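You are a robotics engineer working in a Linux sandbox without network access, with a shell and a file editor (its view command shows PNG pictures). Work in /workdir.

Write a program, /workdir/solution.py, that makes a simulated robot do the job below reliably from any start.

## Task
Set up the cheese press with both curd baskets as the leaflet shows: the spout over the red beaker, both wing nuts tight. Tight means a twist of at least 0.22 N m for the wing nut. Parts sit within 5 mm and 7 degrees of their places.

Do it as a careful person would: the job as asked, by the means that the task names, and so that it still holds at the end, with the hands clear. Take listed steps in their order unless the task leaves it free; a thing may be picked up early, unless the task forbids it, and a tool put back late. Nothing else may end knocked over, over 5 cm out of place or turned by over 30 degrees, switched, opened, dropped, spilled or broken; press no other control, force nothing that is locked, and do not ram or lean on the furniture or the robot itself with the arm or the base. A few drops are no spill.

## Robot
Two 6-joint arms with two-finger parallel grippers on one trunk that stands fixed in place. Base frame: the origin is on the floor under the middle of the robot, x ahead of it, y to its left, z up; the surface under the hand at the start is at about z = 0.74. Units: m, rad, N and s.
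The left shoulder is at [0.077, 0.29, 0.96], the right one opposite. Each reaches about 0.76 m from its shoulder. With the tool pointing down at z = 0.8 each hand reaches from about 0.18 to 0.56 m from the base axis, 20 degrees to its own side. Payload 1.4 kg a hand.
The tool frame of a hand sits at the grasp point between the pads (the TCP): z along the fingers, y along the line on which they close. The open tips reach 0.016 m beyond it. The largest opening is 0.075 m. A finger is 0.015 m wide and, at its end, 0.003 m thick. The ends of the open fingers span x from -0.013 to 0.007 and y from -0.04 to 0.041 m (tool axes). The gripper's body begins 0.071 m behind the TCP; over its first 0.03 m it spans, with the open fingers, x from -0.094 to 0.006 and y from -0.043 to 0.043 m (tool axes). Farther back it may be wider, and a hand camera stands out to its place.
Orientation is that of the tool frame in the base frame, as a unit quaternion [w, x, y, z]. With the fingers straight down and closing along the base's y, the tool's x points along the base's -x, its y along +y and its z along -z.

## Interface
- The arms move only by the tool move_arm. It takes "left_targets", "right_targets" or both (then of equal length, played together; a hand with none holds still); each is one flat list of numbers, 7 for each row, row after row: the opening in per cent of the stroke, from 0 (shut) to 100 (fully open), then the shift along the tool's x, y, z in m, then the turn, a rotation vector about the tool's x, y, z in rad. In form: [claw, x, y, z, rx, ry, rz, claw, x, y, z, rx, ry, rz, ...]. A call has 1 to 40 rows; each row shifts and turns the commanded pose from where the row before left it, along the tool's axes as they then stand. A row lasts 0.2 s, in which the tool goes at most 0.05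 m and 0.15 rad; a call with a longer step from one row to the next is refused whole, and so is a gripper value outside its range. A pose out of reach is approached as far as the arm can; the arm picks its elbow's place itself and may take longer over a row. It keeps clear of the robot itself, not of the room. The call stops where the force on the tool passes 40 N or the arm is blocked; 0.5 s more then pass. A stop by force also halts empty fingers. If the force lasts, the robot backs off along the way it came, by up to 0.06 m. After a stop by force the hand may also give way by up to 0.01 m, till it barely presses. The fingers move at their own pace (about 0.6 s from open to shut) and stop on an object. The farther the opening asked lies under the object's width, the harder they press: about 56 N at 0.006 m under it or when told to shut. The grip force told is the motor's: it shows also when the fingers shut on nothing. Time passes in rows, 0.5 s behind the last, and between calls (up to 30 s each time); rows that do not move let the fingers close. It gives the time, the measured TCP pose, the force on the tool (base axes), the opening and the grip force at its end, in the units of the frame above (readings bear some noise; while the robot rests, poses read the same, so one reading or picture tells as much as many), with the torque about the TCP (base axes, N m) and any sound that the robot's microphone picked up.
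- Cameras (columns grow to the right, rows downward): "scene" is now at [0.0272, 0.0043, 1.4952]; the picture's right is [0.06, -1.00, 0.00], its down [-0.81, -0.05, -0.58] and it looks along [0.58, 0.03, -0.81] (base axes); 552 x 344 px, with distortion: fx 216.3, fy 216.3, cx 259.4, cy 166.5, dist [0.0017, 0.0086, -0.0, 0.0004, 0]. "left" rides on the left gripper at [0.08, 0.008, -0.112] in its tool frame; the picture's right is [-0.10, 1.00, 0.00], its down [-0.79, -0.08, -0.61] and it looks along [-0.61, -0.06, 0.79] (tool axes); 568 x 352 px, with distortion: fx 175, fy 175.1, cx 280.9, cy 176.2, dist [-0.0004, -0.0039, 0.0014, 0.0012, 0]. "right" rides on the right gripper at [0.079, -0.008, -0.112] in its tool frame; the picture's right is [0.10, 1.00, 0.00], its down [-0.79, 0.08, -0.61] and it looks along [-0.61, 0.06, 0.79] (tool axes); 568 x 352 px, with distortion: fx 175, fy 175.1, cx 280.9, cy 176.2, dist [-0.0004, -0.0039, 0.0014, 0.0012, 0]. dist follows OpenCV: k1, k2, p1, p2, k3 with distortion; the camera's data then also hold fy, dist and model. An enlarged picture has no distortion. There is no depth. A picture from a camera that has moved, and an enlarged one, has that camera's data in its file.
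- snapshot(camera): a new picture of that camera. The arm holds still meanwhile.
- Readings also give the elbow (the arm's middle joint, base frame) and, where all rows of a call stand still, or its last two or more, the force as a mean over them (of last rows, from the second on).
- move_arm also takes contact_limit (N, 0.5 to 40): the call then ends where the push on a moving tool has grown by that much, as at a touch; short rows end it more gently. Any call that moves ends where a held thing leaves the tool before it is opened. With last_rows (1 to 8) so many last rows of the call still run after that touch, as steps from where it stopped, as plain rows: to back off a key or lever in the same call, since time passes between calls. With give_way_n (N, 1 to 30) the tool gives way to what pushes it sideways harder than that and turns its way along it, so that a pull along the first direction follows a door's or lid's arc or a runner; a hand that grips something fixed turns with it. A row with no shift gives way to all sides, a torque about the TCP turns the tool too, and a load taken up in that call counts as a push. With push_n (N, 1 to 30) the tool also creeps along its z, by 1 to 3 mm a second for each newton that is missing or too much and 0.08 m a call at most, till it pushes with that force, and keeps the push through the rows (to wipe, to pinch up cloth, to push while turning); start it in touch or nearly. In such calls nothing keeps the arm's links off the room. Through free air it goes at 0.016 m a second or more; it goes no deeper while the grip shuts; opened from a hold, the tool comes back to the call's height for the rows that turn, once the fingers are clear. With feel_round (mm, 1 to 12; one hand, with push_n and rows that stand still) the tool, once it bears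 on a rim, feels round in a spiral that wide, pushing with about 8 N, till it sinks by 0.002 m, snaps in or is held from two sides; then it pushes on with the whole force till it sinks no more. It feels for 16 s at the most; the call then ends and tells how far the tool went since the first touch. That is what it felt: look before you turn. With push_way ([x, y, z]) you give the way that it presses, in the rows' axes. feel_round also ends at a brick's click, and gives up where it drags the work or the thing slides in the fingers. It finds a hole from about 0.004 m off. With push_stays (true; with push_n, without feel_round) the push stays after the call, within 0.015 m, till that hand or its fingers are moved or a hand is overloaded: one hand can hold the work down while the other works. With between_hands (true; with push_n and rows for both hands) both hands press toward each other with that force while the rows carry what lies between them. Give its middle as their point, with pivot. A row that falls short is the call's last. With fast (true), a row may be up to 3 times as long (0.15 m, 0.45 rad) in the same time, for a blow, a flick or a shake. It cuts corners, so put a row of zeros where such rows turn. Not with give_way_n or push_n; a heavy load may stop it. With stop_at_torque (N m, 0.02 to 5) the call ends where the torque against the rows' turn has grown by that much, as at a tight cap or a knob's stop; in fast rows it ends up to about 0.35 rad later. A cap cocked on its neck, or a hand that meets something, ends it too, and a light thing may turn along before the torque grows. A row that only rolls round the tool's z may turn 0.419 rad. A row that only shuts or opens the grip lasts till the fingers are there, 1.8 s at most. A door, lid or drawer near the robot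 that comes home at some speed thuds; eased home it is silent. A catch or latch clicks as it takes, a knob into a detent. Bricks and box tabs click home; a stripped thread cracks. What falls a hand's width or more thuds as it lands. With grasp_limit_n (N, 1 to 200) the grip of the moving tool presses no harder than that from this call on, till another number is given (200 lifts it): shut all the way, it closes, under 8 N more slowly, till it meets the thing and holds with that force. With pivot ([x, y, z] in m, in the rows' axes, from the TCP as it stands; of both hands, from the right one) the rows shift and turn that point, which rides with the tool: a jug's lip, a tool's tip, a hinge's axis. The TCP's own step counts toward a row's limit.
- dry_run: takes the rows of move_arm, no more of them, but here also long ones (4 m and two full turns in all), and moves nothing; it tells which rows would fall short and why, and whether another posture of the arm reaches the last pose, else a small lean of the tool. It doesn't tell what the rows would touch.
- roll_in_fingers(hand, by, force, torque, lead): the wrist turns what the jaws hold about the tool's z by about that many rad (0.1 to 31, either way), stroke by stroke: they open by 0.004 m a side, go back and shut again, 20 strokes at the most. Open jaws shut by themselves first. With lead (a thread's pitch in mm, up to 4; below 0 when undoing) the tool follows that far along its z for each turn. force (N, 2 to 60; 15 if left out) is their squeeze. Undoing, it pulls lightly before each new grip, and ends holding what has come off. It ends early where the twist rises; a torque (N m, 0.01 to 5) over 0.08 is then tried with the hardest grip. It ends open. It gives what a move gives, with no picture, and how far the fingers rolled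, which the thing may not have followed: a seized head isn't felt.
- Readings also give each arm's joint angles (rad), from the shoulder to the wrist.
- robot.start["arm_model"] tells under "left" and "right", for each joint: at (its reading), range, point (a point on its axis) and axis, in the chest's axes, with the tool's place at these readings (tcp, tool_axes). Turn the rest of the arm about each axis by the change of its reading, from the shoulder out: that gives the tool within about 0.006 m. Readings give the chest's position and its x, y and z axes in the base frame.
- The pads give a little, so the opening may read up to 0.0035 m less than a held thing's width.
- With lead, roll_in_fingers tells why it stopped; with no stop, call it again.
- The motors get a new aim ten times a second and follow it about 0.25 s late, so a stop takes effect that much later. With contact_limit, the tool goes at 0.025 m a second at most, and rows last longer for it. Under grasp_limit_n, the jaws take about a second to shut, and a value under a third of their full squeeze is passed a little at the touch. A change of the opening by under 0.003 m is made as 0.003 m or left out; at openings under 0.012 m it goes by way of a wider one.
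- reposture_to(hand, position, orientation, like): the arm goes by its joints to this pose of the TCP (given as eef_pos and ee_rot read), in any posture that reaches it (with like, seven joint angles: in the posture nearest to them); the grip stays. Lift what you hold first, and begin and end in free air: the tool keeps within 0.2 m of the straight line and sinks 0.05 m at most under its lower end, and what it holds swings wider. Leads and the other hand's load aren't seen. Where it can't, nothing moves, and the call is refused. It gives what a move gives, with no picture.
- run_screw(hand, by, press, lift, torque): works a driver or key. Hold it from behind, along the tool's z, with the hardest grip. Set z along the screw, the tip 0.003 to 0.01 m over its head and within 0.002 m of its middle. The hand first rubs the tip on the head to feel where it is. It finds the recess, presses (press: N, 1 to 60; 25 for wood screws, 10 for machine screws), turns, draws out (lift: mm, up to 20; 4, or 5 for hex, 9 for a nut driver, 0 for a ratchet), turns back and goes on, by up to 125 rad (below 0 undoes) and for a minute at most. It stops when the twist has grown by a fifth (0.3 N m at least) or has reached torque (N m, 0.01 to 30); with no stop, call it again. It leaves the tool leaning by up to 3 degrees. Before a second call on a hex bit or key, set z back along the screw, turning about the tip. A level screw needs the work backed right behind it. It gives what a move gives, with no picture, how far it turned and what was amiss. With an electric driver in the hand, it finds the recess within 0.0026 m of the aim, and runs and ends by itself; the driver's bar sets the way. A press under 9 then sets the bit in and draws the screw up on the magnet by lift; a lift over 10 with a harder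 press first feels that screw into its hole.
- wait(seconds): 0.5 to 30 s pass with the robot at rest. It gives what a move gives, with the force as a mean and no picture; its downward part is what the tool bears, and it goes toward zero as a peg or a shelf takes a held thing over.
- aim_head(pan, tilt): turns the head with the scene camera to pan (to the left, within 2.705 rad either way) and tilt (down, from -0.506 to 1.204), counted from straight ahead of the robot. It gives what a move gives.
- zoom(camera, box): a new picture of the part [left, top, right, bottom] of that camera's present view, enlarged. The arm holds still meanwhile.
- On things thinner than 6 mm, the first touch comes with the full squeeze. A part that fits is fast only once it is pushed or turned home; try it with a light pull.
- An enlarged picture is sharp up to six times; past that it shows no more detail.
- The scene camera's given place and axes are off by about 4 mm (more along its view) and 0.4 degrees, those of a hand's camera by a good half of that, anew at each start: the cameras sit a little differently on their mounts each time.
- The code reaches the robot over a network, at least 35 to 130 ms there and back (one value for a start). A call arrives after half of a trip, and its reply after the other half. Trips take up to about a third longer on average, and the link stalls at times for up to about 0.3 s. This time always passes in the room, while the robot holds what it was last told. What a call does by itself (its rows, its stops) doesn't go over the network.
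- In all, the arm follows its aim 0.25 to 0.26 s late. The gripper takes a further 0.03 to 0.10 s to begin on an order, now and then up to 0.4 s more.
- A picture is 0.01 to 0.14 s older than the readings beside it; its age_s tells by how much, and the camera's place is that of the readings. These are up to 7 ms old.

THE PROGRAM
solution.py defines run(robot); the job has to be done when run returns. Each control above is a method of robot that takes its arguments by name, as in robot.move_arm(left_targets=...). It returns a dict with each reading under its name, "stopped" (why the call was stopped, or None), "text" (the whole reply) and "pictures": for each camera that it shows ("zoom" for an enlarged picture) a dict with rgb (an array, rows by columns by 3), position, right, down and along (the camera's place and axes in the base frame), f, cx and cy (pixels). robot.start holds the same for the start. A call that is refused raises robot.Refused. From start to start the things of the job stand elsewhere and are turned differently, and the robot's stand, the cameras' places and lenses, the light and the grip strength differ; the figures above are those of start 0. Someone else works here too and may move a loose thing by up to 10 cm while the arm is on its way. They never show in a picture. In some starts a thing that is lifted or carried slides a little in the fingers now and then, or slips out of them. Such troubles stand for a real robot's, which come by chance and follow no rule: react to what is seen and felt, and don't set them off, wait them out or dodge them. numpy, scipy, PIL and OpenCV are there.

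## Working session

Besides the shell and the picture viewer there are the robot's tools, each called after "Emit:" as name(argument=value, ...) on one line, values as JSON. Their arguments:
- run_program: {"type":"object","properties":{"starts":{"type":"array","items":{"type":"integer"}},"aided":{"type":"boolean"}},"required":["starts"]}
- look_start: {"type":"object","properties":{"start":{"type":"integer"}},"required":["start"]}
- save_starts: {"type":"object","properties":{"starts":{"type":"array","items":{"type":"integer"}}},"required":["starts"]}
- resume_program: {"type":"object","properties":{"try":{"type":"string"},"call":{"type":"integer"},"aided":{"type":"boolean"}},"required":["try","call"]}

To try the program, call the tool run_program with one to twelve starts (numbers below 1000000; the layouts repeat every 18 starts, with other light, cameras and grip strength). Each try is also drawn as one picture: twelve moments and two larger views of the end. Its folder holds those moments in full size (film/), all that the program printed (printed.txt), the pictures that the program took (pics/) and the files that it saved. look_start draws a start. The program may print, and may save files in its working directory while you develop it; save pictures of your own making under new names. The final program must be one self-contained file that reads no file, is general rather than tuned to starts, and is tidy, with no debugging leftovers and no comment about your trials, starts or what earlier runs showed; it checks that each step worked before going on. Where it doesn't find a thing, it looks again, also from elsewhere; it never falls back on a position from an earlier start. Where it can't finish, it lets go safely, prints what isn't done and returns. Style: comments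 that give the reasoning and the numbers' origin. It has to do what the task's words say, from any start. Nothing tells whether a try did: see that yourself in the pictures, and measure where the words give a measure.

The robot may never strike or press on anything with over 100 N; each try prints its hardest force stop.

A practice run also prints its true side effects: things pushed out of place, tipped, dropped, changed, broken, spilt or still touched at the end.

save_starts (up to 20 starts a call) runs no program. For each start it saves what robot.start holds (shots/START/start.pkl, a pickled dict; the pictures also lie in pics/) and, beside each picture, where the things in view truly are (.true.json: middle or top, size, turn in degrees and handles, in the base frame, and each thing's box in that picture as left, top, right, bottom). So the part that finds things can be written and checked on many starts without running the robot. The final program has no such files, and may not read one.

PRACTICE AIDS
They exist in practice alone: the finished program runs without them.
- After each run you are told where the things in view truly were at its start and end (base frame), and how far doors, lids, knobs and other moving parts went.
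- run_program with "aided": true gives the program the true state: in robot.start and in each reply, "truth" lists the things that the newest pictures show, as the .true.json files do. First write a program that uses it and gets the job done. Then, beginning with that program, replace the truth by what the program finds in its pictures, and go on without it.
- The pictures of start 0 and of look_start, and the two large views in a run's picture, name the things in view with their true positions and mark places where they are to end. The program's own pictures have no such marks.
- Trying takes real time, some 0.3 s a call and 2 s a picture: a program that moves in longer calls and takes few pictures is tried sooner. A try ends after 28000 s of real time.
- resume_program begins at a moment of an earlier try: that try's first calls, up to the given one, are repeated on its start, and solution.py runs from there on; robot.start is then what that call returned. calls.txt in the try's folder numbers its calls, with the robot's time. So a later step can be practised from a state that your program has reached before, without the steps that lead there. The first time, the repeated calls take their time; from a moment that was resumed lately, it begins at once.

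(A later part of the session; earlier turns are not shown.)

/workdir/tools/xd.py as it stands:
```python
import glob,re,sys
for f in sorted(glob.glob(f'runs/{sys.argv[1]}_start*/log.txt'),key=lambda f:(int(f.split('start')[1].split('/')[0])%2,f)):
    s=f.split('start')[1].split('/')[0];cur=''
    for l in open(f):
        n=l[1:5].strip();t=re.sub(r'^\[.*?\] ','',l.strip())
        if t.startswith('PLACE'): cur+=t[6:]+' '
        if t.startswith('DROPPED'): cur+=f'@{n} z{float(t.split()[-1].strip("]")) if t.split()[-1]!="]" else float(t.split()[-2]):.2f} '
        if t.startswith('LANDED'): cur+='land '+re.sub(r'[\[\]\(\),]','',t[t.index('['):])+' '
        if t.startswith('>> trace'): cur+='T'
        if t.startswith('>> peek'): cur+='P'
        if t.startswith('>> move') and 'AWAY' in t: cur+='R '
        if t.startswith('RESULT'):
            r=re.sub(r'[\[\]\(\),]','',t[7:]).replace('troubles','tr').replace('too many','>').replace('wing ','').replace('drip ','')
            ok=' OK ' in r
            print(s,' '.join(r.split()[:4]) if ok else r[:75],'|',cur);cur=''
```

Emit:
run_program(starts=[96,97,98,99,100,101,102,103,104,105,106,107], aided=true)

```text
start 96: the program ran to its end; ended at 1176 s after 963 calls; force stops 0; side effects: curd nut on the floor; picture: runs/047_start96/film.png
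truly, at the start (base frame, m): press base middle [0.502, 0.063, 0.851], turned -96.0 degrees; whey beaker middle [0.349, 0.096, 0.756], turned -36.0 degrees; spouted tray middle [0.362, -0.14, 0.749], turned -96.0 degrees; drip plate middle [0.56, -0.153, 0.752], turned -62.0 degrees; curd basket middle [0.34, 0.27, 0.766], turned -73.0 degrees; wooden follower middle [0.429, 0.508, 0.756], turned -114.0 degrees; curd basket middle [0.5, 0.255, 0.766], turned -90.0 degrees; wooden follower middle [0.579, 0.402, 0.756], turned 132.0 degrees; press bar middle [0.394, -0.347, 0.749], turned 8.0 degrees; steel washer middle [0.47, -0.268, 0.757], turned -90.0 degrees; steel washer middle [0.517, -0.268, 0.757], turned -90.0 degrees; wing nut middle [0.553, -0.328, 0.748], turned 17.0 degrees; wing nut middle [0.273, 0.056, 0.748], turned -99.0 degrees; parts board middle [0.445, -0.268, 0.748], turned -90.0 degrees
truly, at the end (base frame, m): press base middle [0.502, 0.063, 0.851], turned -96.0 degrees; whey beaker middle [0.349, 0.096, 0.756], turned -36.0 degrees; spouted tray middle [0.362, -0.14, 0.749], turned -96.0 degrees; drip plate middle [0.56, -0.153, 0.752], turned -62.0 degrees; curd basket middle [0.34, 0.27, 0.766], turned -73.0 degrees; wooden follower middle [0.429, 0.508, 0.756], turned -114.0 degrees; curd basket middle [0.5, 0.255, 0.766], turned -90.0 degrees; wooden follower middle [0.579, 0.402, 0.756], turned 132.0 degrees; press bar middle [0.394, -0.347, 0.749], turned 8.0 degrees; steel washer middle [0.304, 0.053, 0.741], turned 170.0 degrees; steel washer middle [0.375, -0.292, 0.748], turned -116.0 degrees; wing nut middle [0.246, 0.052, 0.011], turned 143.0 degrees; wing nut middle [0.515, 0.192, 0.748], turned -172.0 degrees; parts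 board middle [0.445, -0.268, 0.748], turned -90.0 degrees
Trouble: test.
Trouble: test.
Trouble: neither arm can bring the wing nut to its place.
Trouble: neither arm can bring the wing nut to its place.
Trouble: neither arm can bring the wing nut to its place.
Trouble: neither arm can bring the wing nut to its place.
Trouble: neither arm can bring the wing nut to its place.
Trouble: neither arm can bring the wing nut to its place.
Trouble: test.
Trouble: test.
Trouble: neither arm can bring the wing nut to its place.
Trouble: neither arm can bring the wing nut to its place.
Trouble: neither arm can bring the wing nut to its place.
Trouble: neither arm can bring the wing nut to its place.
Trouble: neither arm can bring the wing nut to its place.
Trouble: neither arm can bring the wing nut to its place.
Trouble: test.

start 97: the program ran to its end; ended at 990 s after 934 calls; force stops 0; side effects: curd tray was dropped, not set down; curd basket was dropped, not set down; curd piston was dropped, not set down; curd piston was dropped, not set down; curd basket was dropped, not set down; picture: runs/047_start97/film.png
truly, at the start (base frame, m): press base middle [0.526, 0.05, 0.851], turned -90.0 degrees; whey beaker middle [0.341, 0.142, 0.756], turned 155.0 degrees; spouted tray middle [0.42, -0.15, 0.749], turned -86.0 degrees; drip plate middle [0.647, -0.155, 0.752], turned 85.0 degrees; curd basket middle [0.385, 0.316, 0.766], turned 2.0 degrees; wooden follower middle [0.382, 0.474, 0.756], turned -30.0 degrees; curd basket middle [0.596, 0.243, 0.766], turned -159.0 degrees; wooden follower middle [0.622, 0.407, 0.756], turned 83.0 degrees; press bar middle [0.493, -0.438, 0.749], turned -62.0 degrees; steel washer middle [0.468,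 -0.254, 0.757], turned -89.0 degrees; steel washer middle [0.515, -0.253, 0.757], turned -89.0 degrees; wing nut middle [0.545, -0.126, 0.748], turned 120.0 degrees; wing nut middle [0.352, -0.35, 0.748], turned 38.0 degrees; parts board middle [0.443, -0.255, 0.748], turned -89.0 degrees
truly, at the end (base frame, m): press base middle [0.526, 0.05, 0.851], turned -90.0 degrees; whey beaker middle [0.319, 0.01, 0.762], turned -93.0 degrees; spouted tray middle [0.435, -0.06, 0.772], turned -76.0 degrees; drip plate middle [0.647, -0.155, 0.752], turned 85.0 degrees; curd basket middle [0.403, 0.33, 0.766], turned -33.0 degrees; wooden follower middle [0.453, 0.406, 0.756], turned 134.0 degrees; curd basket middle [0.556, 0.343, 0.766], turned -142.0 degrees; wooden follower middle [0.378, 0.149, 0.756], turned 1.0 degrees; press bar middle [0.493, -0.438, 0.749], turned -62.0 degrees; steel washer middle [0.468, -0.254, 0.757], turned -89.0 degrees; steel washer middle [0.515, -0.253, 0.757], turned -89.0 degrees; wing nut middle [0.545, -0.126, 0.748], turned 120.0 degrees; wing nut middle [0.352, -0.35, 0.748], turned 38.0 degrees
Trouble: test.
Trouble: test.
Trouble: neither arm can bring the beaker to its place.
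Trouble: neither arm can bring the beaker to its place.
Trouble: neither arm can bring the beaker to its place.
Trouble: neither arm can bring the beaker to its place.
Trouble: neither arm can bring the beaker to its place.
Trouble: test.
Trouble: test.
Trouble: the left arm cannot reach that far.
Trouble: test.
Trouble: test.
Trouble: the tray is not where it was.
Trouble: the tray is not where it was.
Trouble: the tray is not where it was.
Trouble: the tray is not where it was.
Trouble: the tray is not where it was.
Trouble: neither arm can bring the bar to its place.
Trouble: neither arm can bring the bar to its place.
Trouble: neither arm can bring the bar to its place.
Trouble: neither arm can bring the bar to its place.
Trouble: neither arm can bring the bar to its place.
Trouble: neither arm can bring the bar to its place.

start 98: the program ran to its end; ended at 1365 s after 1316 calls; force stops 0; side effects: none; picture: runs/047_start98/film.png
truly, at the start (base frame, m): press base middle [0.446, 0.204, 0.851], turned -79.0 degrees; whey beaker middle [0.279, 0.246, 0.756], turned 130.0 degrees; spouted tray middle [0.407, 0.002, 0.749], turned -85.0 degrees; drip plate middle [0.334, -0.265, 0.752], turned -83.0 degrees; curd basket middle [0.336, 0.471, 0.766], turned 155.0 degrees; wooden follower middle [0.32, 0.655, 0.756], turned -40.0 degrees; curd basket middle [0.52, 0.421, 0.766], turned 3.0 degrees; wooden follower middle [0.617, 0.556, 0.756], turned -119.0 degrees; press bar middle [0.506, -0.235, 0.749], turned -103.0 degrees; steel washer middle [0.336, -0.113, 0.757], turned -96.0 degrees; steel washer middle [0.383, -0.117, 0.757], turned -96.0 degrees; wing nut middle [0.274, -0.116, 0.756], turned -51.0 degrees; wing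 nut middle [0.283, 0.035, 0.748], turned -9.0 degrees; parts board middle [0.311, -0.11, 0.748], turned -96.0 degrees
truly, at the end (base frame, m): press base middle [0.446, 0.204, 0.851], turned -79.0 degrees; whey beaker middle [0.279, 0.246, 0.756], turned 130.0 degrees; spouted tray middle [0.407, 0.002, 0.749], turned -85.0 degrees; drip plate middle [0.334, -0.265, 0.752], turned -83.0 degrees; curd basket middle [0.388, 0.548, 0.766], turned 156.0 degrees; wooden follower middle [0.32, 0.655, 0.756], turned -40.0 degrees; curd basket middle [0.52, 0.421, 0.766], turned 3.0 degrees; wooden follower middle [0.617, 0.556, 0.756], turned -119.0 degrees; press bar middle [0.506, -0.235, 0.749], turned -103.0 degrees; steel washer middle [0.275, -0.144, 0.746], turned -149.0 degrees; steel washer middle [0.285, 0.043, 0.741], turned 103.0 degrees; wing nut middle [0.242, 0.061, 0.751], turned -80.0 degrees; wing nut middle [0.311, 0.474, 0.751], turned -103.0 degrees; parts board middle [0.312, -0.116, 0.748], turned -95.0 degrees
Trouble: test.
Trouble: test.
Trouble: test.
Trouble: test.
Trouble: the wing nut is not where it was.
Trouble: the wing nut is not where it was.
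Trouble: the wing nut is not where it was.
Trouble: the wing nut is not where it was.
Trouble: test.
Trouble: test.
Trouble: the fingers missed the washer.
Trouble: test.
Trouble: test.

start 99: the program ran to its end; ended at 1150 s after 1110 calls; force stops 0; side effects: curd piston was dropped, not set down; curd bar was dropped, not set down; curd piston was dropped, not set down; picture: runs/047_start99/film.png
truly, at the start (base frame, m): press base middle [0.38, 0.067, 0.851], turned -10.0 degrees; whey beaker middle [0.317, 0.27, 0.756], turned 166.0 degrees; spouted tray middle [0.233, -0.132, 0.749], turned -97.0 degrees; drip plate middle [0.456, -0.124, 0.752], turned -81.0 degrees; curd basket middle [0.21, 0.293, 0.766], turned -175.0 degrees; wooden follower middle [0.278, 0.448, 0.756], turned 136.0 degrees; curd basket middle [0.455, 0.264, 0.766], turned 109.0 degrees; wooden follower middle [0.526, 0.427, 0.756], turned -2.0 degrees; press bar middle [0.339, -0.338, 0.749], turned -173.0 degrees; steel washer middle [0.356, -0.24, 0.757], turned -88.0 degrees; steel washer middle [0.403, -0.238, 0.757], turned -88.0 degrees; wing nut middle [0.239, -0.408, 0.748], turned 170.0 degrees; wing nut middle [0.547, -0.229, 0.748], turned 145.0 degrees; parts board middle [0.331, -0.24, 0.748], turned -88.0 degrees
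truly, at the end (base frame, m): press base middle [0.38, 0.067, 0.851], turned -10.0 degrees; whey beaker middle [0.306, 0.369, 0.756], turned -149.0 degrees; spouted tray middle [0.304, -0.119, 0.749], turned 126.0 degrees; drip plate middle [0.463, -0.128, 0.752], turned -28.0 degrees; curd basket middle [0.25, 0.264, 0.766], turned -87.0 degrees; wooden follower middle [0.36, 0.189, 0.757], turned -166.0 degrees; curd basket middle [0.371, 0.287, 0.766], turned 140.0 degrees; wooden follower middle [0.482, 0.221, 0.756], turned -83.0 degrees; press bar middle [0.269, -0.355, 0.749], turned 145.0 degrees; steel washer middle [0.356, -0.24, 0.757], turned -88.0 degrees; steel washer middle [0.403, -0.238, 0.757], turned -88.0 degrees; wing nut middle [0.239, -0.408, 0.748], turned 170.0 degrees; wing nut middle [0.55, -0.23, 0.748], turned 144.0 degrees; leaflet middle [0.707, 0.081, 0.873], turned -80.0 degrees
Trouble: test.
Trouble: the follower is not where it was.
Trouble: test.
Trouble: the follower is not where it was.
Trouble: the follower is not where it was.
Trouble: the fingers missed the follower.
Trouble: test.
Trouble: test.
Trouble: test.
Trouble: the left arm was stopped in row 8 (left hand): the held thing left the tool; the commanded pose is now the measured one.
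Trouble: test.
Trouble: test.
Trouble: the left arm was stopped in row 5 (left hand): the held thing left the tool; the commanded pose is now the measured one.
Trouble: test.

start 100: the program ran to its end; ended at 1325 s after 1218 calls; force stops 0; side effects: none; picture: runs/047_start100/film.png
truly, at the start (base frame, m): press base middle [0.331, 0.072, 0.851], turned -88.0 degrees; whey beaker middle [0.506, 0.132, 0.756], turned -121.0 degrees; spouted tray middle [0.229, -0.134, 0.749], turned -105.0 degrees; drip plate middle [0.536, -0.047, 0.752], turned -83.0 degrees; curd basket middle [0.253, 0.281, 0.766], turned 4.0 degrees; wooden follower middle [0.288, 0.457, 0.756], turned -136.0 degrees; curd basket middle [0.47, 0.31, 0.766], turned 65.0 degrees; wooden follower middle [0.526, 0.464, 0.756], turned 173.0 degrees; press bar middle [0.404, -0.439, 0.749], turned 138.0 degrees; steel washer middle [0.452, -0.165, 0.757], turned -84.0 degrees; steel washer middle [0.498, -0.16, 0.757], turned -84.0 degrees; wing nut middle [0.18, 0.112, 0.748], turned 65.0 degrees; wing nut middle [0.431, -0.292, 0.748], turned 162.0 degrees; parts board middle [0.427, -0.167, 0.748], turned -84.0 degrees
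truly, at the end (base frame, m): press base middle [0.331, 0.072, 0.851], turned -88.0 degrees; whey beaker middle [0.506, 0.132, 0.756], turned -121.0 degrees; spouted tray middle [0.229, -0.134, 0.749], turned -105.0 degrees; drip plate middle [0.536, -0.047, 0.752], turned -83.0 degrees; curd basket middle [0.253, 0.281, 0.766], turned 4.0 degrees; wooden follower middle [0.288, 0.457, 0.756], turned -136.0 degrees; curd basket middle [0.47, 0.31, 0.766], turned 65.0 degrees; wooden follower middle [0.526, 0.464, 0.756], turned 173.0 degrees; press bar middle [0.404, -0.439, 0.749], turned 138.0 degrees; steel washer middle [0.452, -0.165, 0.757], turned -83.0 degrees; steel washer middle [0.373, -0.204, 0.746], turned 131.0 degrees; wing nut middle [0.381, 0.24, 0.751], turned 127.0 degrees; wing nut middle [0.417, -0.096, 0.751], turned -18.0 degrees; parts board middle [0.427, -0.168, 0.748], turned -83.0 degrees; leaflet middle [0.725, 0.171, 0.873], turned -86.0 degrees
Trouble: the left arm was stopped in row 6 (left hand): the held thing left the tool; the commanded pose is now the measured one.
Trouble: test.
Trouble: test.
Trouble: test.
Trouble: test.
Trouble: test.
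Trouble: test.
Trouble: test.
Trouble: test.

start 101: the program crashed; ended at 150 s after 153 calls; force stops 0; side effects: none; picture: runs/047_start101/film.png
truly, at the start (base frame, m): press base middle [0.426, 0.15, 0.851], turned -90.0 degrees; whey beaker middle [0.264, 0.215, 0.756], turned -106.0 degrees; spouted tray middle [0.305, -0.049, 0.749], turned -91.0 degrees; drip plate middle [0.499, -0.065, 0.752], turned -90.0 degrees; curd basket middle [0.41, 0.363, 0.766], turned -81.0 degrees; wooden follower middle [0.352, 0.537, 0.756], turned 167.0 degrees; curd basket middle [0.563, 0.355, 0.766], turned -1.0 degrees; wooden follower middle [0.49, 0.56, 0.756], turned -41.0 degrees; press bar middle [0.447, -0.3, 0.749], turned -178.0 degrees; steel washer middle [0.531, -0.205, 0.757], turned -81.0 degrees; steel washer middle [0.578, -0.197, 0.757], turned -81.0 degrees; wing nut middle [0.32, -0.204, 0.748], turned -130.0 degrees; wing nut middle [0.591, 0.114, 0.748], turned 38.0 degrees; parts board middle [0.506, -0.209, 0.748], turned -81.0 degrees
truly, at the end (base frame, m): press base middle [0.426, 0.15, 0.851], turned -90.0 degrees; whey beaker middle [0.264, 0.215, 0.756], turned -106.0 degrees; spouted tray middle [0.305, -0.049, 0.749], turned -91.0 degrees; drip plate middle [0.5, -0.07, 0.752], turned -95.0 degrees; curd basket middle [0.41, 0.363, 0.766], turned -81.0 degrees; wooden follower middle [0.352, 0.537, 0.756], turned 167.0 degrees; curd basket middle [0.563, 0.355, 0.766], turned -1.0 degrees; wooden follower middle [0.49, 0.56, 0.756], turned -41.0 degrees; press bar middle [0.626, 0.058, 0.749], turned -113.0 degrees; steel washer middle [0.531, -0.205, 0.757], turned -81.0 degrees; steel washer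 middle [0.578, -0.197, 0.757], turned -81.0 degrees; wing nut middle [0.32, -0.204, 0.748], turned -130.0 degrees; wing nut middle [0.583, 0.117, 0.748], turned 44.0 degrees
Trouble: test.
Trouble: neither arm can bring the bar to its place.
Traceback (most recent call last):
  File "solution.py", line 4, in run
    def run(robot): go(robot, large if which(robot)%2 else small)
                    ~~^^^^^^^^^^^^^^^^^^^^^^^^^^^^^^^^^^^^^^^^^^^
  File "/workdir/dev/x_drop.py", line 77, in go
    job=Job(begin(robot));job.unfold();job.insist(job.get_ready);mode(job)
                                                                 ~~~~^^^^^
  File "/workdir/dev/x_drop.py", line 50, in large
    test(job,th,drop)
    ~~~~^^^^^^^^^^^^^
  File "/workdir/dev/x_drop.py", line 31, in test
    job.insist(step);say('RESULT',th.model.name,'SKIPPED' if state['n']<0 else 'OK','troubles',G['troubles'],truth_of(job,th)[:1])
    ~~~~~~~~~~^^^^^^
  File "/workdir/src/s9_job.py", line 569, in insist
    return step(*arguments)
  File "/workdir/dev/x_drop.py", line 26, in step
    seat=min(spots,key=lambda s:abs(s.burden-.5)+s.station(job,th,1).least()) if th.model is not NUT else next(s for s in spots if s.station(job,th,1).least()<3)
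         ~~~^^^^^^^^^^^^^^^^^^^^^^^^^^^^^^^^^^^^^^^^^^^^^^^^^^^^^^^^^^^^^^^^^
ValueError: min() iterable argument is empty

start 102: the program ran to its end; ended at 1546 s after 1353 calls; force stops 0; side effects: none; picture: runs/047_start102/film.png
truly, at the start (base frame, m): press base middle [0.469, 0.103, 0.851], turned -9.0 degrees; whey beaker middle [0.266, 0.124, 0.756], turned 55.0 degrees; spouted tray middle [0.323, -0.116, 0.749], turned -92.0 degrees; drip plate middle [0.541, -0.119, 0.752], turned -90.0 degrees; curd basket middle [0.355, 0.326, 0.766], turned 96.0 degrees; wooden follower middle [0.291, 0.499, 0.756], turned -62.0 degrees; curd basket middle [0.483, 0.357, 0.766], turned -107.0 degrees; wooden follower middle [0.46, 0.566, 0.756], turned 50.0 degrees; press bar middle [0.425, -0.275, 0.749], turned -1.0 degrees; steel washer middle [0.42, -0.218, 0.757], turned -90.0 degrees; steel washer middle [0.467, -0.218, 0.757], turned -90.0 degrees; wing nut middle [0.481, -0.404, 0.748], turned -131.0 degrees; wing nut middle [0.288, -0.351, 0.748], turned 44.0 degrees; parts board middle [0.395, -0.218, 0.748], turned -90.0 degrees
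truly, at the end (base frame, m): press base middle [0.469, 0.103, 0.851], turned -9.0 degrees; whey beaker middle [0.266, 0.124, 0.756], turned 55.0 degrees; spouted tray middle [0.321, -0.098, 0.749], turned -86.0 degrees; drip plate middle [0.541, -0.119, 0.752], turned -90.0 degrees; curd basket middle [0.355, 0.326, 0.766], turned 96.0 degrees; wooden follower middle [0.291, 0.499, 0.756], turned -62.0 degrees; curd basket middle [0.486, 0.447, 0.766], turned -108.0 degrees; wooden follower middle [0.46, 0.566, 0.756], turned 50.0 degrees; press bar middle [0.425, -0.275, 0.749], turned -1.0 degrees; steel washer middle [0.356, -0.191, 0.747], turned 101.0 degrees; steel washer middle [0.472, -0.219, 0.757], turned -91.0 degrees; wing nut middle [0.457, -0.071, 0.751], turned 102.0 degrees; wing nut middle [0.287, 0.062, 0.751], turned 33.0 degrees; parts board middle [0.4, -0.217, 0.748], turned -91.0 degrees
Trouble: test.
Trouble: the fingers missed the wing nut.
Trouble: test.
Trouble: test.
Trouble: test.
Trouble: test.
Trouble: the right arm was stopped in row 1 (right hand): the held thing left the tool; the commanded pose is now the measured one.
Trouble: test.
Trouble: test.
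Trouble: test.

start 103: the program ran to its end; ended at 1333 s after 1150 calls; force stops 0; side effects: curd basket was dropped, not set down; curd bar was dropped, not set down; curd tray was dropped, not set down; picture: runs/047_start103/film.png
truly, at the start (base frame, m): press base middle [0.535, 0.074, 0.851], turned 0.0 degrees; whey beaker middle [0.336, -0.101, 0.756], turned 20.0 degrees; spouted tray middle [0.455, -0.156, 0.749], turned 102.0 degrees; drip plate middle [0.682, -0.137, 0.752], turned 129.0 degrees; curd basket middle [0.412, 0.261, 0.766], turned 156.0 degrees; wooden follower middle [0.42, 0.398, 0.756], turned 160.0 degrees; curd basket middle [0.683, 0.291, 0.766], turned -97.0 degrees; wooden follower middle [0.664, 0.454, 0.756], turned 7.0 degrees; press bar middle [0.447, -0.475, 0.749], turned 176.0 degrees; steel washer middle [0.502, -0.269, 0.757], turned -91.0 degrees; steel washer middle [0.549, -0.27, 0.757], turned -91.0 degrees; wing nut middle [0.68, -0.313, 0.748], turned 103.0 degrees; wing nut middle [0.333, -0.276, 0.748], turned -112.0 degrees; parts board middle [0.477, -0.269, 0.748], turned -91.0 degrees
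truly, at the end (base frame, m): press base middle [0.535, 0.074, 0.851], turned 0.0 degrees; whey beaker middle [0.374, -0.034, 0.756], turned -64.0 degrees; spouted tray middle [0.449, -0.145, 0.749], turned -74.0 degrees; drip plate middle [0.599, -0.098, 0.752], turned 147.0 degrees; curd basket middle [0.526, 0.134, 0.833], turned 164.0 degrees; wooden follower middle [0.431, 0.333, 0.756], turned -121.0 degrees; curd basket middle [0.562, 0.215, 0.777], turned -159.0 degrees; wooden follower middle [0.544, 0.313, 0.756], turned -31.0 degrees; press bar middle [0.522, -0.339, 0.749], turned 178.0 degrees; steel washer middle [0.502, -0.268, 0.757], turned -91.0 degrees; steel washer middle [0.548, -0.269, 0.757], turned -89.0 degrees; wing nut middle [0.68, -0.313, 0.748], turned 103.0 degrees; wing nut middle [0.333, -0.276, 0.748], turned -112.0 degrees
Trouble: test.
Trouble: test.
Trouble: the basket is not where it was.
Trouble: the basket is not where it was.
Trouble: the basket is not where it was.
Trouble: the basket is not where it was.
Trouble: the basket is not where it was.
Trouble: test.
Trouble: test.
Trouble: test.
Trouble: test.
Trouble: test.
Trouble: test.
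Trouble: the basket is not where it was.
Trouble: the basket is not where it was.
Trouble: the basket is not where it was.
Trouble: the basket is not where it was.
Trouble: the basket is not where it was.

start 104: the program ran to its end; ended at 1698 s after 1444 calls; force stops 0; side effects: none; picture: runs/047_start104/film.png
truly, at the start (base frame, m): press base middle [0.379, 0.195, 0.851], turned -90.0 degrees; whey beaker middle [0.233, 0.275, 0.756], turned -50.0 degrees; spouted tray middle [0.263, -0.004, 0.749], turned -92.0 degrees; drip plate middle [0.502, -0.013, 0.752], turned -98.0 degrees; curd basket middle [0.251, 0.436, 0.766], turned 164.0 degrees; wooden follower middle [0.257, 0.568, 0.756], turned -156.0 degrees; curd basket middle [0.482, 0.416, 0.766], turned 30.0 degrees; wooden follower middle [0.391, 0.59, 0.756], turned 10.0 degrees; press bar middle [0.477, -0.271, 0.749], turned 121.0 degrees; steel washer middle [0.309, -0.118, 0.757], turned -94.0 degrees; steel washer middle [0.356, -0.121, 0.757], turned -94.0 degrees; wing nut middle [0.201, -0.188, 0.748], turned -79.0 degrees; wing nut middle [0.231, 0.131, 0.748], turned -7.0 degrees; parts board middle [0.284, -0.116, 0.748], turned -94.0 degrees
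truly, at the end (base frame, m): press base middle [0.379, 0.195, 0.851], turned -90.0 degrees; whey beaker middle [0.233, 0.275, 0.756], turned -50.0 degrees; spouted tray middle [0.251, -0.016, 0.749], turned -88.0 degrees; drip plate middle [0.502, -0.013, 0.752], turned -98.0 degrees; curd basket middle [0.251, 0.436, 0.766], turned 164.0 degrees; wooden follower middle [0.257, 0.568, 0.756], turned -156.0 degrees; curd basket middle [0.482, 0.416, 0.766], turned 30.0 degrees; wooden follower middle [0.391, 0.59, 0.756], turned 10.0 degrees; press bar middle [0.477, -0.271, 0.749], turned 121.0 degrees; steel washer middle [0.251, -0.078, 0.749], turned -67.0 degrees; steel washer middle [0.312, -0.178, 0.741], turned -100.0 degrees; wing nut middle [0.386, -0.025, 0.751], turned -143.0 degrees; wing nut middle [0.371, 0.043, 0.751], turned -1.0 degrees; parts board middle [0.281, -0.105, 0.748], turned -99.0 degrees; leaflet middle [0.731, 0.192, 0.873], turned -98.0 degrees
Trouble: test.
Trouble: test.
Trouble: test.
Trouble: neither arm can bring the washer to its place.
Trouble: neither arm can bring the washer to its place.
Trouble: neither arm can bring the washer to its place.
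Trouble: neither arm can bring the washer to its place.
Trouble: neither arm can bring the washer to its place.
Trouble: neither arm can bring the washer to its place.
Trouble: test.
Trouble: test.
Trouble: test.
Trouble: test.
Trouble: test.
Trouble: not stood up.

start 105: the program ran to its end; ended at 1563 s after 1347 calls; force stops 0; side effects: curd cup on the floor; curd tray was dropped, not set down; curd basket was dropped, not set down; curd piston was dropped, not set down; curd piston was dropped, not set down; curd plate was dropped, not set down; picture: runs/047_start105/film.png
truly, at the start (base frame, m): press base middle [0.465, 0.16, 0.851], turned -88.0 degrees; whey beaker middle [0.286, 0.47, 0.756], turned -174.0 degrees; spouted tray middle [0.347, -0.062, 0.749], turned -100.0 degrees; drip plate middle [0.625, -0.056, 0.752], turned -98.0 degrees; curd basket middle [0.386, 0.359, 0.766], turned -100.0 degrees; wooden follower middle [0.29, 0.579, 0.756], turned 70.0 degrees; curd basket middle [0.511, 0.386, 0.766], turned -177.0 degrees; wooden follower middle [0.5, 0.589, 0.756], turned -18.0 degrees; press bar middle [0.537, -0.318, 0.749], turned -104.0 degrees; steel washer middle [0.364, -0.176, 0.757], turned -81.0 degrees; steel washer middle [0.411, -0.169, 0.757], turned -81.0 degrees; wing nut middle [0.47, -0.046, 0.748], turned 108.0 degrees; wing nut middle [0.279, 0.069, 0.748], turned -25.0 degrees; parts board middle [0.34, -0.18, 0.748], turned -81.0 degrees; leaflet middle [0.695, 0.281, 0.873], turned -86.0 degrees
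truly, at the end (base frame, m): press base middle [0.465, 0.16, 0.851], turned -88.0 degrees; whey beaker middle [-0.112, 0.618, 0.016], turned 62.0 degrees; spouted tray middle [0.357, -0.073, 0.749], turned -21.0 degrees; drip plate middle [0.573, -0.057, 0.752], turned 131.0 degrees; curd basket middle [0.368, 0.352, 0.788], turned -78.0 degrees; wooden follower middle [0.507, 0.495, 0.756], turned -25.0 degrees; curd basket middle [0.335, 0.232, 0.779], turned 79.0 degrees; wooden follower middle [0.441, 0.426, 0.756], turned -58.0 degrees; press bar middle [0.507, -0.257, 0.749], turned -166.0 degrees; steel washer middle [0.364, -0.176, 0.757], turned -81.0 degrees; steel washer middle [0.411, -0.169, 0.757], turned -81.0 degrees; wing nut middle [0.472, -0.055, 0.748], turned 103.0 degrees; wing nut middle [0.279, 0.069, 0.748], turned -25.0 degrees; leaflet middle [0.695, 0.281, 0.873], turned -86.0 degrees
Trouble: test.
Trouble: the bar is not where it was.
Trouble: test.
Trouble: the basket is not where it was.
Trouble: the fingers missed the basket.
Trouble: the fingers missed the basket.
Trouble: the fingers missed the basket.
Trouble: the fingers met something on their way round the basket.
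Trouble: test.
Trouble: test.
Trouble: the fingers met something on their way round the basket.
Trouble: the fingers met something on their way round the basket.
Trouble: the fingers met something on their way round the basket.
Trouble: the fingers met something on their way round the basket.
Trouble: the fingers met something on their way round the basket.
Trouble: test.
Trouble: test.
Trouble: test.
Trouble: test.
Trouble: that spot on the table is not free.

start 106: the program ran to its end; ended at 1297 s after 1234 calls; force stops 0; side effects: none; picture: runs/047_start106/film.png
truly, at the start (base frame, m): press base middle [0.495, 0.032, 0.851], turned 4.0 degrees; whey beaker middle [0.286, 0.049, 0.756], turned -23.0 degrees; spouted tray middle [0.303, -0.157, 0.749], turned -84.0 degrees; drip plate middle [0.459, -0.155, 0.752], turned -177.0 degrees; curd basket middle [0.304, 0.227, 0.766], turned -7.0 degrees; wooden follower middle [0.359, 0.384, 0.756], turned -135.0 degrees; curd basket middle [0.426, 0.245, 0.766], turned -92.0 degrees; wooden follower middle [0.565, 0.255, 0.756], turned 6.0 degrees; press bar middle [0.382, -0.427, 0.749], turned 23.0 degrees; steel washer middle [0.425, -0.289, 0.757], turned -71.0 degrees; steel washer middle [0.469, -0.273, 0.757], turned -71.0 degrees; wing nut middle [0.609, -0.236, 0.748], turned 96.0 degrees; wing nut middle [0.259, -0.319, 0.748], turned 27.0 degrees; parts board middle [0.401, -0.297, 0.748], turned -71.0 degrees
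truly, at the end (base frame, m): press base middle [0.495, 0.032, 0.851], turned 4.0 degrees; whey beaker middle [0.286, 0.049, 0.756], turned -23.0 degrees; spouted tray middle [0.303, -0.156, 0.749], turned -84.0 degrees; drip plate middle [0.459, -0.155, 0.752], turned -177.0 degrees; curd basket middle [0.304, 0.227, 0.766], turned -7.0 degrees; wooden follower middle [0.359, 0.384, 0.756], turned -135.0 degrees; curd basket middle [0.426, 0.245, 0.766], turned -92.0 degrees; wooden follower middle [0.565, 0.255, 0.756], turned 6.0 degrees; press bar middle [0.382, -0.427, 0.749], turned 23.0 degrees; steel washer middle [0.374, -0.233, 0.741], turned 5.0 degrees; steel washer middle [0.472, -0.272, 0.757], turned -71.0 degrees; wing nut middle [0.247, 0.016, 0.751], turned -86.0 degrees; wing nut middle [0.287, -0.254, 0.751], turned 74.0 degrees; parts board middle [0.404, -0.296, 0.748], turned -71.0 degrees
Trouble: test.
Trouble: the wing nut is not where it was.
Trouble: test.
Trouble: the fingers missed the wing nut.
Trouble: test.
Trouble: test.
Trouble: test.
Trouble: test.
Trouble: the fingers missed the washer.
Trouble: test.
Trouble: test.

start 107: the program ran to its end; ended at 1189 s after 1052 calls; force stops 0; side effects: curd tray was dropped, not set down; curd plate was dropped, not set down; curd piston was dropped, not set down; curd bar was dropped, not set down; curd piston was dropped, not set down; picture: runs/047_start107/film.png
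truly, at the start (base frame, m): press base middle [0.372, 0.165, 0.851], turned -91.0 degrees; whey beaker middle [0.212, 0.256, 0.756], turned 18.0 degrees; spouted tray middle [0.281, -0.057, 0.749], turned -76.0 degrees; drip plate middle [0.492, -0.051, 0.752], turned -100.0 degrees; curd basket middle [0.264, 0.377, 0.766], turned -151.0 degrees; wooden follower middle [0.278, 0.543, 0.756], turned -35.0 degrees; curd basket middle [0.418, 0.379, 0.766], turned -79.0 degrees; wooden follower middle [0.467, 0.573, 0.756], turned 8.0 degrees; press bar middle [0.373, -0.363, 0.749], turned 133.0 degrees; steel washer middle [0.37, -0.168, 0.757], turned -90.0 degrees; steel washer middle [0.417, -0.168, 0.757], turned -90.0 degrees; wing nut middle [0.192, -0.22, 0.748], turned 149.0 degrees; wing nut middle [0.33, -0.22, 0.748], turned 13.0 degrees; parts board middle [0.345, -0.168, 0.748], turned -90.0 degrees; leaflet middle [0.73, 0.116, 0.873], turned -83.0 degrees
truly, at the end (base frame, m): press base middle [0.372, 0.165, 0.851], turned -91.0 degrees; whey beaker middle [0.2, 0.246, 0.765], turned -100.0 degrees; spouted tray middle [0.209, 0.182, 0.749], turned -130.0 degrees; drip plate middle [0.281, -0.048, 0.752], turned -29.0 degrees; curd basket middle [0.293, 0.455, 0.766], turned 160.0 degrees; wooden follower middle [0.412, 0.301, 0.765], turned -81.0 degrees; curd basket middle [0.406, 0.393, 0.766], turned 156.0 degrees; wooden follower middle [0.463, 0.524, 0.756], turned -13.0 degrees; press bar middle [0.452, -0.027, 0.749], turned -130.0 degrees; steel washer middle [0.37, -0.168, 0.757], turned -90.0 degrees; steel washer middle [0.417, -0.168, 0.757], turned -90.0 degrees; wing nut middle [0.192, -0.22, 0.748], turned 149.0 degrees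; wing nut middle [0.33, -0.22, 0.748], turned 13.0 degrees
Trouble: the left arm cannot reach that far.
Trouble: the left arm was stopped in row 6 (left hand): the held thing left the tool; the commanded pose is now the measured one.
Trouble: test.
Trouble: the fingers missed the follower.
Trouble: test.
Trouble: test.
Trouble: test.
Trouble: that spot on the table is not free.
Trouble: that spot on the table is not free.
Trouble: test.
Trouble: test.
Trouble: test.
```

```bash
cd /workdir; python tools/xd.py 047 | cut -c1-170
```

```text
100 nut OK tr 2 | PPR board @260 z0.78 land 0.348 -0.147 0.748 90 22.0 est tilt 90 
100 nut OK tr 1 | plinth @397 z0.80 land 0.268 -0.025 0.774 0 -3.0 est tilt 0 
100 washer OK tr 1 | board @483 z0.79 land 0.368 -0.14 0.741 0 -99.0 est tilt 0 
100 nut OK tr 1 | slab @575 z0.78 land 0.204 0.138 0.751 0 93.0 est tilt 0 
100 nut OK tr 1 | board @669 z0.78 Pland 0.402 -0.206 0.748 90 101.0 est tilt 91 
100 washer FAIL > visits 0.373 -0.204 0.746 24 131.0 0.452 -0.165 0.757 0 -83.0 | board @875 z0.78 P
100 nut OK tr 1 | peg @1071 z0.79 land 0.411 0.007 0.774 0 -120.0 est tilt 0 
100 nut OK tr 1 | slab @1156 z0.77 land 0.209 0.0 0.751 0 -94.0 est tilt 0 
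102 nut OK tr 2 | board @111 z0.78 land 0.363 -0.183 0.749 128 168.0 est tilt 122 R 
102 nut OK tr 1 | plinth @309 z0.80 land 0.332 0.082 0.752 67 -175.0 est tilt 121 R 
102 washer OK tr 1 | board @530 z0.79 land 0.314 -0.194 0.748 36 125.0 est tilt 0 R 
102 nut OK tr 1 | slab @670 z0.78 Pland 0.187 -0.173 0.751 0 -90.0 est tilt 1 
102 nut OK tr 2 | board @761 z0.79 land 0.319 -0.181 0.748 90 -134.0 est tilt 90 R 
102 washer FAIL > visits 0.356 -0.191 0.747 30 101.0 0.472 -0.219 0.757 0 -91.0 | board @1049 z0.78 P
102 nut OK tr 1 | peg @1214 z0.79 land 0.394 0.063 0.774 0 93.0 est tilt 0 
102 nut OK tr 1 | slab @1297 z0.77 land 0.207 -0.18 0.751 0 -89.0 est tilt 0 
104 nut OK tr 1 | board @111 z0.78 land 0.221 -0.144 0.748 90 -108.0 est tilt 90 R 
104 nut OK tr 1 | plinth @282 z0.81 Pland 0.301 0.058 0.748 90 -29.0 est tilt 0 R 
104 washer FAIL > tr 0.25 -0.084 0.747 34 -80.0 0.353 -0.12 0.757 0 -96.0 | board @477 z0.78 land 0.25 -0.084 0.747 34 -80.0 est tilt 0 
104 nut OK tr 1 | slab @688 z0.77 land 0.201 0.128 0.751 0 -61.0 est tilt 0 
104 nut OK tr 1 | board @775 z0.78 land 0.247 -0.148 0.748 90 -143.0 est tilt 90 R 
104 washer OK tr 1 | board @988 z0.78 land 0.238 -0.133 0.741 0 -130.0 est tilt 0 
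104 nut OK tr 1 | peg @1082 z0.80 land 0.357 0.14 0.774 0 124.0 est tilt 0 
104 nut OK tr 2 | slab @1161 z0.77 land 0.216 0.091 0.747 118 94.0 est tilt 118 
106 nut OK tr 2 | board @128 z0.80 land 0.315 -0.285 0.751 0 11.0 est tilt 0 
106 nut OK tr 2 | plinth @246 z0.80 land 0.358 0.032 0.747 118 64.0 est tilt 118 
106 washer OK tr 1 | board @503 z0.79 land 0.372 -0.329 0.749 0 -61.0 est tilt 0 
106 nut OK tr 1 | slab @591 z0.78 land 0.216 -0.148 0.747 118 85.0 est tilt 119 
106 nut OK tr 1 | board @815 z0.78 land 0.387 -0.324 0.759 0 -60.0 est tilt 0 
106 washer OK tr 2 | board @903 z0.78 land 0.386 -0.324 0.749 0 -23.0 est tilt 0 P
106 nut OK tr 1 | peg @1075 z0.79 land 0.432 -0.029 0.774 0 117.0 est tilt 0 
106 nut OK tr 1 | slab @1162 z0.78 Pland 0.194 -0.051 0.751 0 -91.0 est tilt 1 
96 nut OK tr 1 | board @123 z0.79 land 0.442 -0.238 0.748 90 68.0 est tilt 90 R 
96 nut FAIL > tr 0.515 0.192 0.748 90 -172.0 0.553 -0.328 0.748 90 17.0 | plinth @295 z0.79 land 0.515 0.192 0.748 90 -172.0 est tilt 90 
96 washer FAIL > visits 0.47 -0.268 0.757 0 -90.0 0.375 -0.292 0.748 37 -116.0 | board @475 z0.79 P
96 nut FAIL > tr 0.515 0.192 0.748 90 -172.0 0.246 0.052 0.011 0 143.0 | slab @687 z0.79 land 0.515 0.192 0.748 90 -172.0 est tilt 90 
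96 washer OK tr 1 | board @853 z0.79 land 0.415 -0.239 0.746 26 158.0 est tilt 0 R 
98 nut OK tr 1 | board @109 z0.79 Pland 0.235 -0.078 0.755 96 -124.0 est tilt 96 
98 nut OK tr 1 | plinth @279 z0.79 land 0.343 0.329 0.747 118 17.0 est tilt 118 
98 washer FAIL > visits 0.274 -0.138 0.746 24 -146.0 0.383 -0.118 0.757 0 -95. | board @442 z0.79 P
98 nut OK tr 5 | slab @617 z0.77 land 0.208 0.13 0.751 0 -88.0 est tilt 0 
98 nut OK tr 1 | board @824 z0.78 land 0.255 -0.074 0.748 90 87.0 est tilt 90 
98 washer OK tr 2 | board @989 z0.79 land 0.265 -0.081 0.747 30 131.0 est tilt 0 R R 
98 nut OK tr 1 | peg @1158 z0.79 land 0.387 0.255 0.774 0 -150.0 est tilt 0 
98 nut OK tr 1 | slab @1243 z0.77 Pland 0.192 0.099 0.751 0 -88.0 est tilt 0 
103 bar OK tr 1 | @117 z0.92 land 0.632 -0.277 0.754 3 -158.0 est tilt 0 
103 basket FAIL > tr 0.412 0.261 0.766 0 156.0 0.548 0.196 0.792 44 -162.0 | @211 z0.93 land 0.412 0.261 0.766 0 156.0 est tilt 89 
103 tray OK tr 1 | @417 z0.93 land 0.531 -0.089 0.749 0 31.0 est tilt 0 
103 plate OK tr 1 | @511 z0.86 Tland 0.645 -0.059 0.759 14 144.0 est tilt 14 
103 beaker OK tr 1 | @603 z0.80 land 0.345 -0.086 0.756 0 7.0 est tilt 0 
103 follower FAIL > visits 0.434 0.33 0.766 136 -119.0 0.664 0.454 0.756 0 7.0 | @692 z0.88 TP
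103 follower OK tr 1 | @872 z0.83 land 0.64 0.325 0.756 0 -21.0 est tilt 0 
103 basket FAIL > tr 0.562 0.215 0.777 15 -159.0 0.526 0.134 0.833 11 164.0 | @959 z0.88 land 0.562 0.215 0.777 15 -159.0 est tilt 89 
105 bar OK tr 2 | @120 z0.79 land 0.497 -0.242 0.749 0 -91.0 est tilt 0 
105 basket FAIL > tr 0.413 0.347 0.788 91 -106.0 0.512 0.393 0.766 0 -179.0 | @245 z0.96 land 0.5 0.308 0.796 45 -44.0 est tilt 90 TTT
105 beaker FAIL > visits -0.112 0.618 0.016 0 62.0 | @540 z0.95 TP
105 basket FAIL > tr 0.411 0.319 0.788 90 -99.0 0.335 0.232 0.779 18 79.0 | @642 z0.95 land 0.404 0.32 0.788 90 -101.0 est tilt 89 
105 plate OK tr 1 | @874 z1.02 Tland 0.395 0.018 0.771 10 -122.0 est tilt 10 
105 follower FAIL > visits 0.507 0.495 0.756 180 -25.0 0.5 0.589 0.756 0 -18.0 | @959 z0.96 TP
105 tray OK tr 1 | @1089 z1.01 Tland 0.422 0.012 0.763 15 -97.0 est tilt 15 
105 follower OK tr 2 | @1175 z0.95 Tland 0.493 0.16 0.814 0 -46.0 est tilt 0 TT
107 plate FAIL > visits 0.493 0.151 0.775 34 -89.0 | PTP
107 follower FAIL > visits 0.415 0.308 0.775 158 -29.0 0.467 0.573 0.756 0 8.0 | @271 z1.01 Tland 0.415 0.308 0.775 158 -29.0 est tilt 2 TP
107 bar OK tr 1 | @408 z0.95 land 0.485 -0.04 0.749 0 -121.0 est tilt 0 
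107 basket OK tr 1 | @497 z0.86 land 0.264 0.371 0.766 0 142.0 est tilt 0 
107 basket OK tr 3 | @578 z0.91 Tland 0.416 0.164 0.831 9 -99.0 est tilt 9 
107 follower OK tr 1 | @774 z0.92 Tland 0.492 0.3 0.768 19 -16.0 est tilt 19 
107 tray OK tr 1 | @866 z0.96 TPland 0.217 0.183 0.759 13 -127.0 est tilt 0 
107 beaker FAIL > visits 0.2 0.246 0.765 33 -100.0 | @967 z0.83 TP
97 follower FAIL > visits 0.447 0.368 0.761 162 151.0 0.622 0.407 0.756 0 83.0 | @101 z1.01 TP
97 beaker FAIL > tr 0.348 0.121 0.762 90 -93.0 | @204 z0.83 land 0.348 0.121 0.762 90 -93.0 est tilt 90 
97 follower OK tr 1 | @347 z1.03 Tland 0.5 0.118 0.804 50 65.0 est tilt 50 
97 basket OK tr 1 | @435 z0.90 land 0.439 0.245 0.766 0 -35.0 est tilt 0 
97 basket OK tr 2 | @590 z0.89 land 0.488 0.276 0.766 0 -130.0 est tilt 0 
97 tray FAIL > tr 0.435 -0.06 0.772 0 -76.0 | @668 z0.92 land 0.435 -0.06 0.772 0 -76.0 est tilt 1 
97 bar FAIL > tr 0.493 -0.438 0.749 0 -62.0 | 
99 bar OK tr 1 | P@160 z0.91 Tland 0.482 -0.168 0.774 0 -62.0 est tilt 1 
99 follower FAIL > visits 0.333 0.194 0.757 177 -173.0 0.526 0.427 0.756 0 -2. | @291 z0.94 Tland 0.333 0.194 0.757 177 -173.0 est tilt 0 TTT
99 tray OK tr 1 | @488 z0.83 land 0.253 -0.117 0.749 0 -78.0 est tilt 0 
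99 plate OK tr 1 | @578 z0.82 Tland 0.45 -0.087 0.758 13 -87.0 est tilt 13 
99 beaker OK tr 2 | @671 z0.83 land 0.322 0.278 0.756 0 167.0 est tilt 0 
99 basket OK tr 1 | @839 z0.87 land 0.435 0.232 0.766 0 124.0 est tilt 0 
99 basket OK tr 1 | @916 z0.84 land 0.259 0.24 0.766 0 -130.0 est tilt 0 
99 follower OK tr 2 | @1043 z0.90 Tland 0.45 0.19 0.767 17 -73.0 est tilt 18 
```

```bash
cd /workdir; cat tools/drops.py; python tools/drops.py 2>&1 | cut -c1-200 | tail -50
```

```text
import glob,re,sys
n=0
for f in sorted(glob.glob('runs/0[3-9]*_start*/log.txt')):
    L=open(f).read().splitlines();n+=1
    last=None
    for i,l in enumerate(L):
        m=re.search(r'>> move (.*?) \[',l)
        if m: last=m.group(1)
        if 'TROUBLE' in l and 'left the tool' in l:
            where=l.split('@')[1]
            where='/'.join(x for x in re.findall(r'(\w+):\d+',where) if x in('travel','pick_up','set_down','lower','settle','stroke','glide','put_away','let_go'))
            nxt=[x for x in L[i:i+60] if re.search(r'find \w+ '+last+'|seek '+last,x)][:1]
            s=re.sub(r'^\[.*?\] ','',nxt[0]) if nxt else ''
            s=re.sub(r'\| est-true \[.*?\]','',s).replace(last,'')
            print(f.split('/')[1][:3],f.split('start')[1].split('/')[0],last[:8],where[:28],s[:30],s[-52:] if 'true' in s else '')
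print(n)
031 13 wing nut glide/settle/set_down find scene  MISSING [[0.7, 0.2 
031 13 wing nut travel/set_down/put_away  
035 13 wing nut lower/set_down find scene  MISSING [] 
035 14 wing nut lower/set_down find scene  MISSING [[0.572, 0 
036 48 wing nut glide/let_go/let_go/set_down  
036 51 bar travel/set_down find scene  [ 0.488 -0.26   0. tilt 0  true [0.49, -0.264, 0.749] tilt 0 yaw -145.0
041 56 wing nut travel/set_down find scene  MISSING [[0.41, 0. 
041 56 wing nut travel/set_down  
041 58 drip pla travel/set_down find scene  MISSING [[0.443, - 
041 60 basket travel/set_down find scene  [0.43  0.238 0.74   tilt 0  true [0.431, 0.236, 0.766] tilt 0 yaw -78.0
041 68 wing nut glide/pick_up find scene  MISSING [[0.401, 0 
041 68 wing nut travel/set_down find scene  [0.435 0.064 0.748  tilt 91  true [0.448, 0.06, 0.748] tilt 90 yaw 75.0
044 84 follower travel/set_down find scene  [0.482 0.5   0.74  ] tilt 0  true [0.483, 0.499, 0.756] tilt 0 yaw 50.0
044 90 wing nut travel/set_down find scene  [ 0.407 -0.072  0. tilt 88  true [0.411, -0.058, 0.748] tilt 90 yaw 0.0
044 94 washer glide/settle/set_down seek  1 poses True tilt 1  tru e tilt 1  true [0.512, 0.06, 0.945] tilt 0 yaw -86.0
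046 101 follower travel/set_down find scene  [0.407 0.474 0.74  ] tilt 0  true [0.409, 0.465, 0.756] tilt 0 yaw 87.0
046 102 wing nut lower/set_down  
046 104 wing nut lower/set_down find scene  [ 0.376 -0.016  0. 119  true [0.375, -0.003, 0.747] tilt 118 yaw -175.0
046 106 wing nut lower/set_down  
047 102 wing nut lower/set_down find scene  [ 0.442 -0.1    0. t 118  true [0.447, -0.102, 0.747] tilt 118 yaw 18.0
047 99 beaker travel/set_down find scene  [0.315 0.317 0.74  tilt 0  true [0.316, 0.311, 0.756] tilt 0 yaw -162.0
95
```

```bash
cd /workdir; cat tools/lg.sh; for s in 97 107 106 98 104 102; do echo == $s; grep -n "TROUBLE" runs/047_start$s/log.txt | grep -v "test\|neither" | cut -c1-170 | head -6; done
```

```text
#!/bin/bash
# lg.sh run from to [pattern]  -> log lines between calls
awk -v a=$2 -v b=$3 '{n=substr($0,2,4)+0; if(n>=a&&n<=b) print}' /workdir/runs/$1/log.txt | grep -E "${4:-.}" | sed -E 's/^\[ *([0-9]+) +[0-9]+s +[0-9]+\]/\1/; s/ +/ /g; s/\[ /[/g' | cut -c1-${W:-170}
== 97
463:[ 701   767s 3408] !! TROUBLE the tray is not where it was @ pick_up:374 < move:353
487:[ 731   789s 3437] !! TROUBLE the tray is not where it was @ pick_up:374 < move:353
511:[ 762   810s 3467] !! TROUBLE the tray is not where it was @ pick_up:374 < move:353
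534:[ 793   832s 3496] !! TROUBLE the tray is not where it was @ pick_up:374 < move:353
558:[ 823   854s 3524] !! TROUBLE the tray is not where it was @ pick_up:374 < move:353
== 107
199:[ 318   391s  634] !! TROUBLE the fingers missed the follower @ pick_up:381 < move:353
422:[ 650   737s 1197] !! TROUBLE that spot on the table is not free @ set_down:418 < move:355
432:[ 664   752s 1229] !! TROUBLE that spot on the table is not free @ set_down:418 < put_away:485
== 106
88:[ 159   198s  425] !! TROUBLE the wing nut is not where it was @ pick_up:374 < move:353
193:[ 334   380s  712] !! TROUBLE the fingers missed the wing nut @ pick_up:381 < move:353
536:[ 947  1017s 1766] !! TROUBLE the fingers missed the washer @ pick_up:381 < move:353
== 98
352:[ 648   687s 1166] !! TROUBLE the wing nut is not where it was @ pick_up:374 < move:353
378:[ 680   709s 1207] !! TROUBLE the wing nut is not where it was @ pick_up:374 < move:353
404:[ 710   730s 1256] !! TROUBLE the wing nut is not where it was @ pick_up:374 < move:353
431:[ 745   754s 1313] !! TROUBLE the wing nut is not where it was @ pick_up:374 < move:353
609:[1028  1067s 1837] !! TROUBLE the fingers missed the washer @ pick_up:381 < move:353
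== 104
== 102
93:[ 151   199s  386] !! TROUBLE the fingers missed the wing nut @ pick_up:381 < move:353
500:[ 863  1006s 1669] !! TROUBLE the right arm was stopped in row 1 (right hand): the held thing left the tool; the commanded pose is now the measured one @ send:228 < s
```

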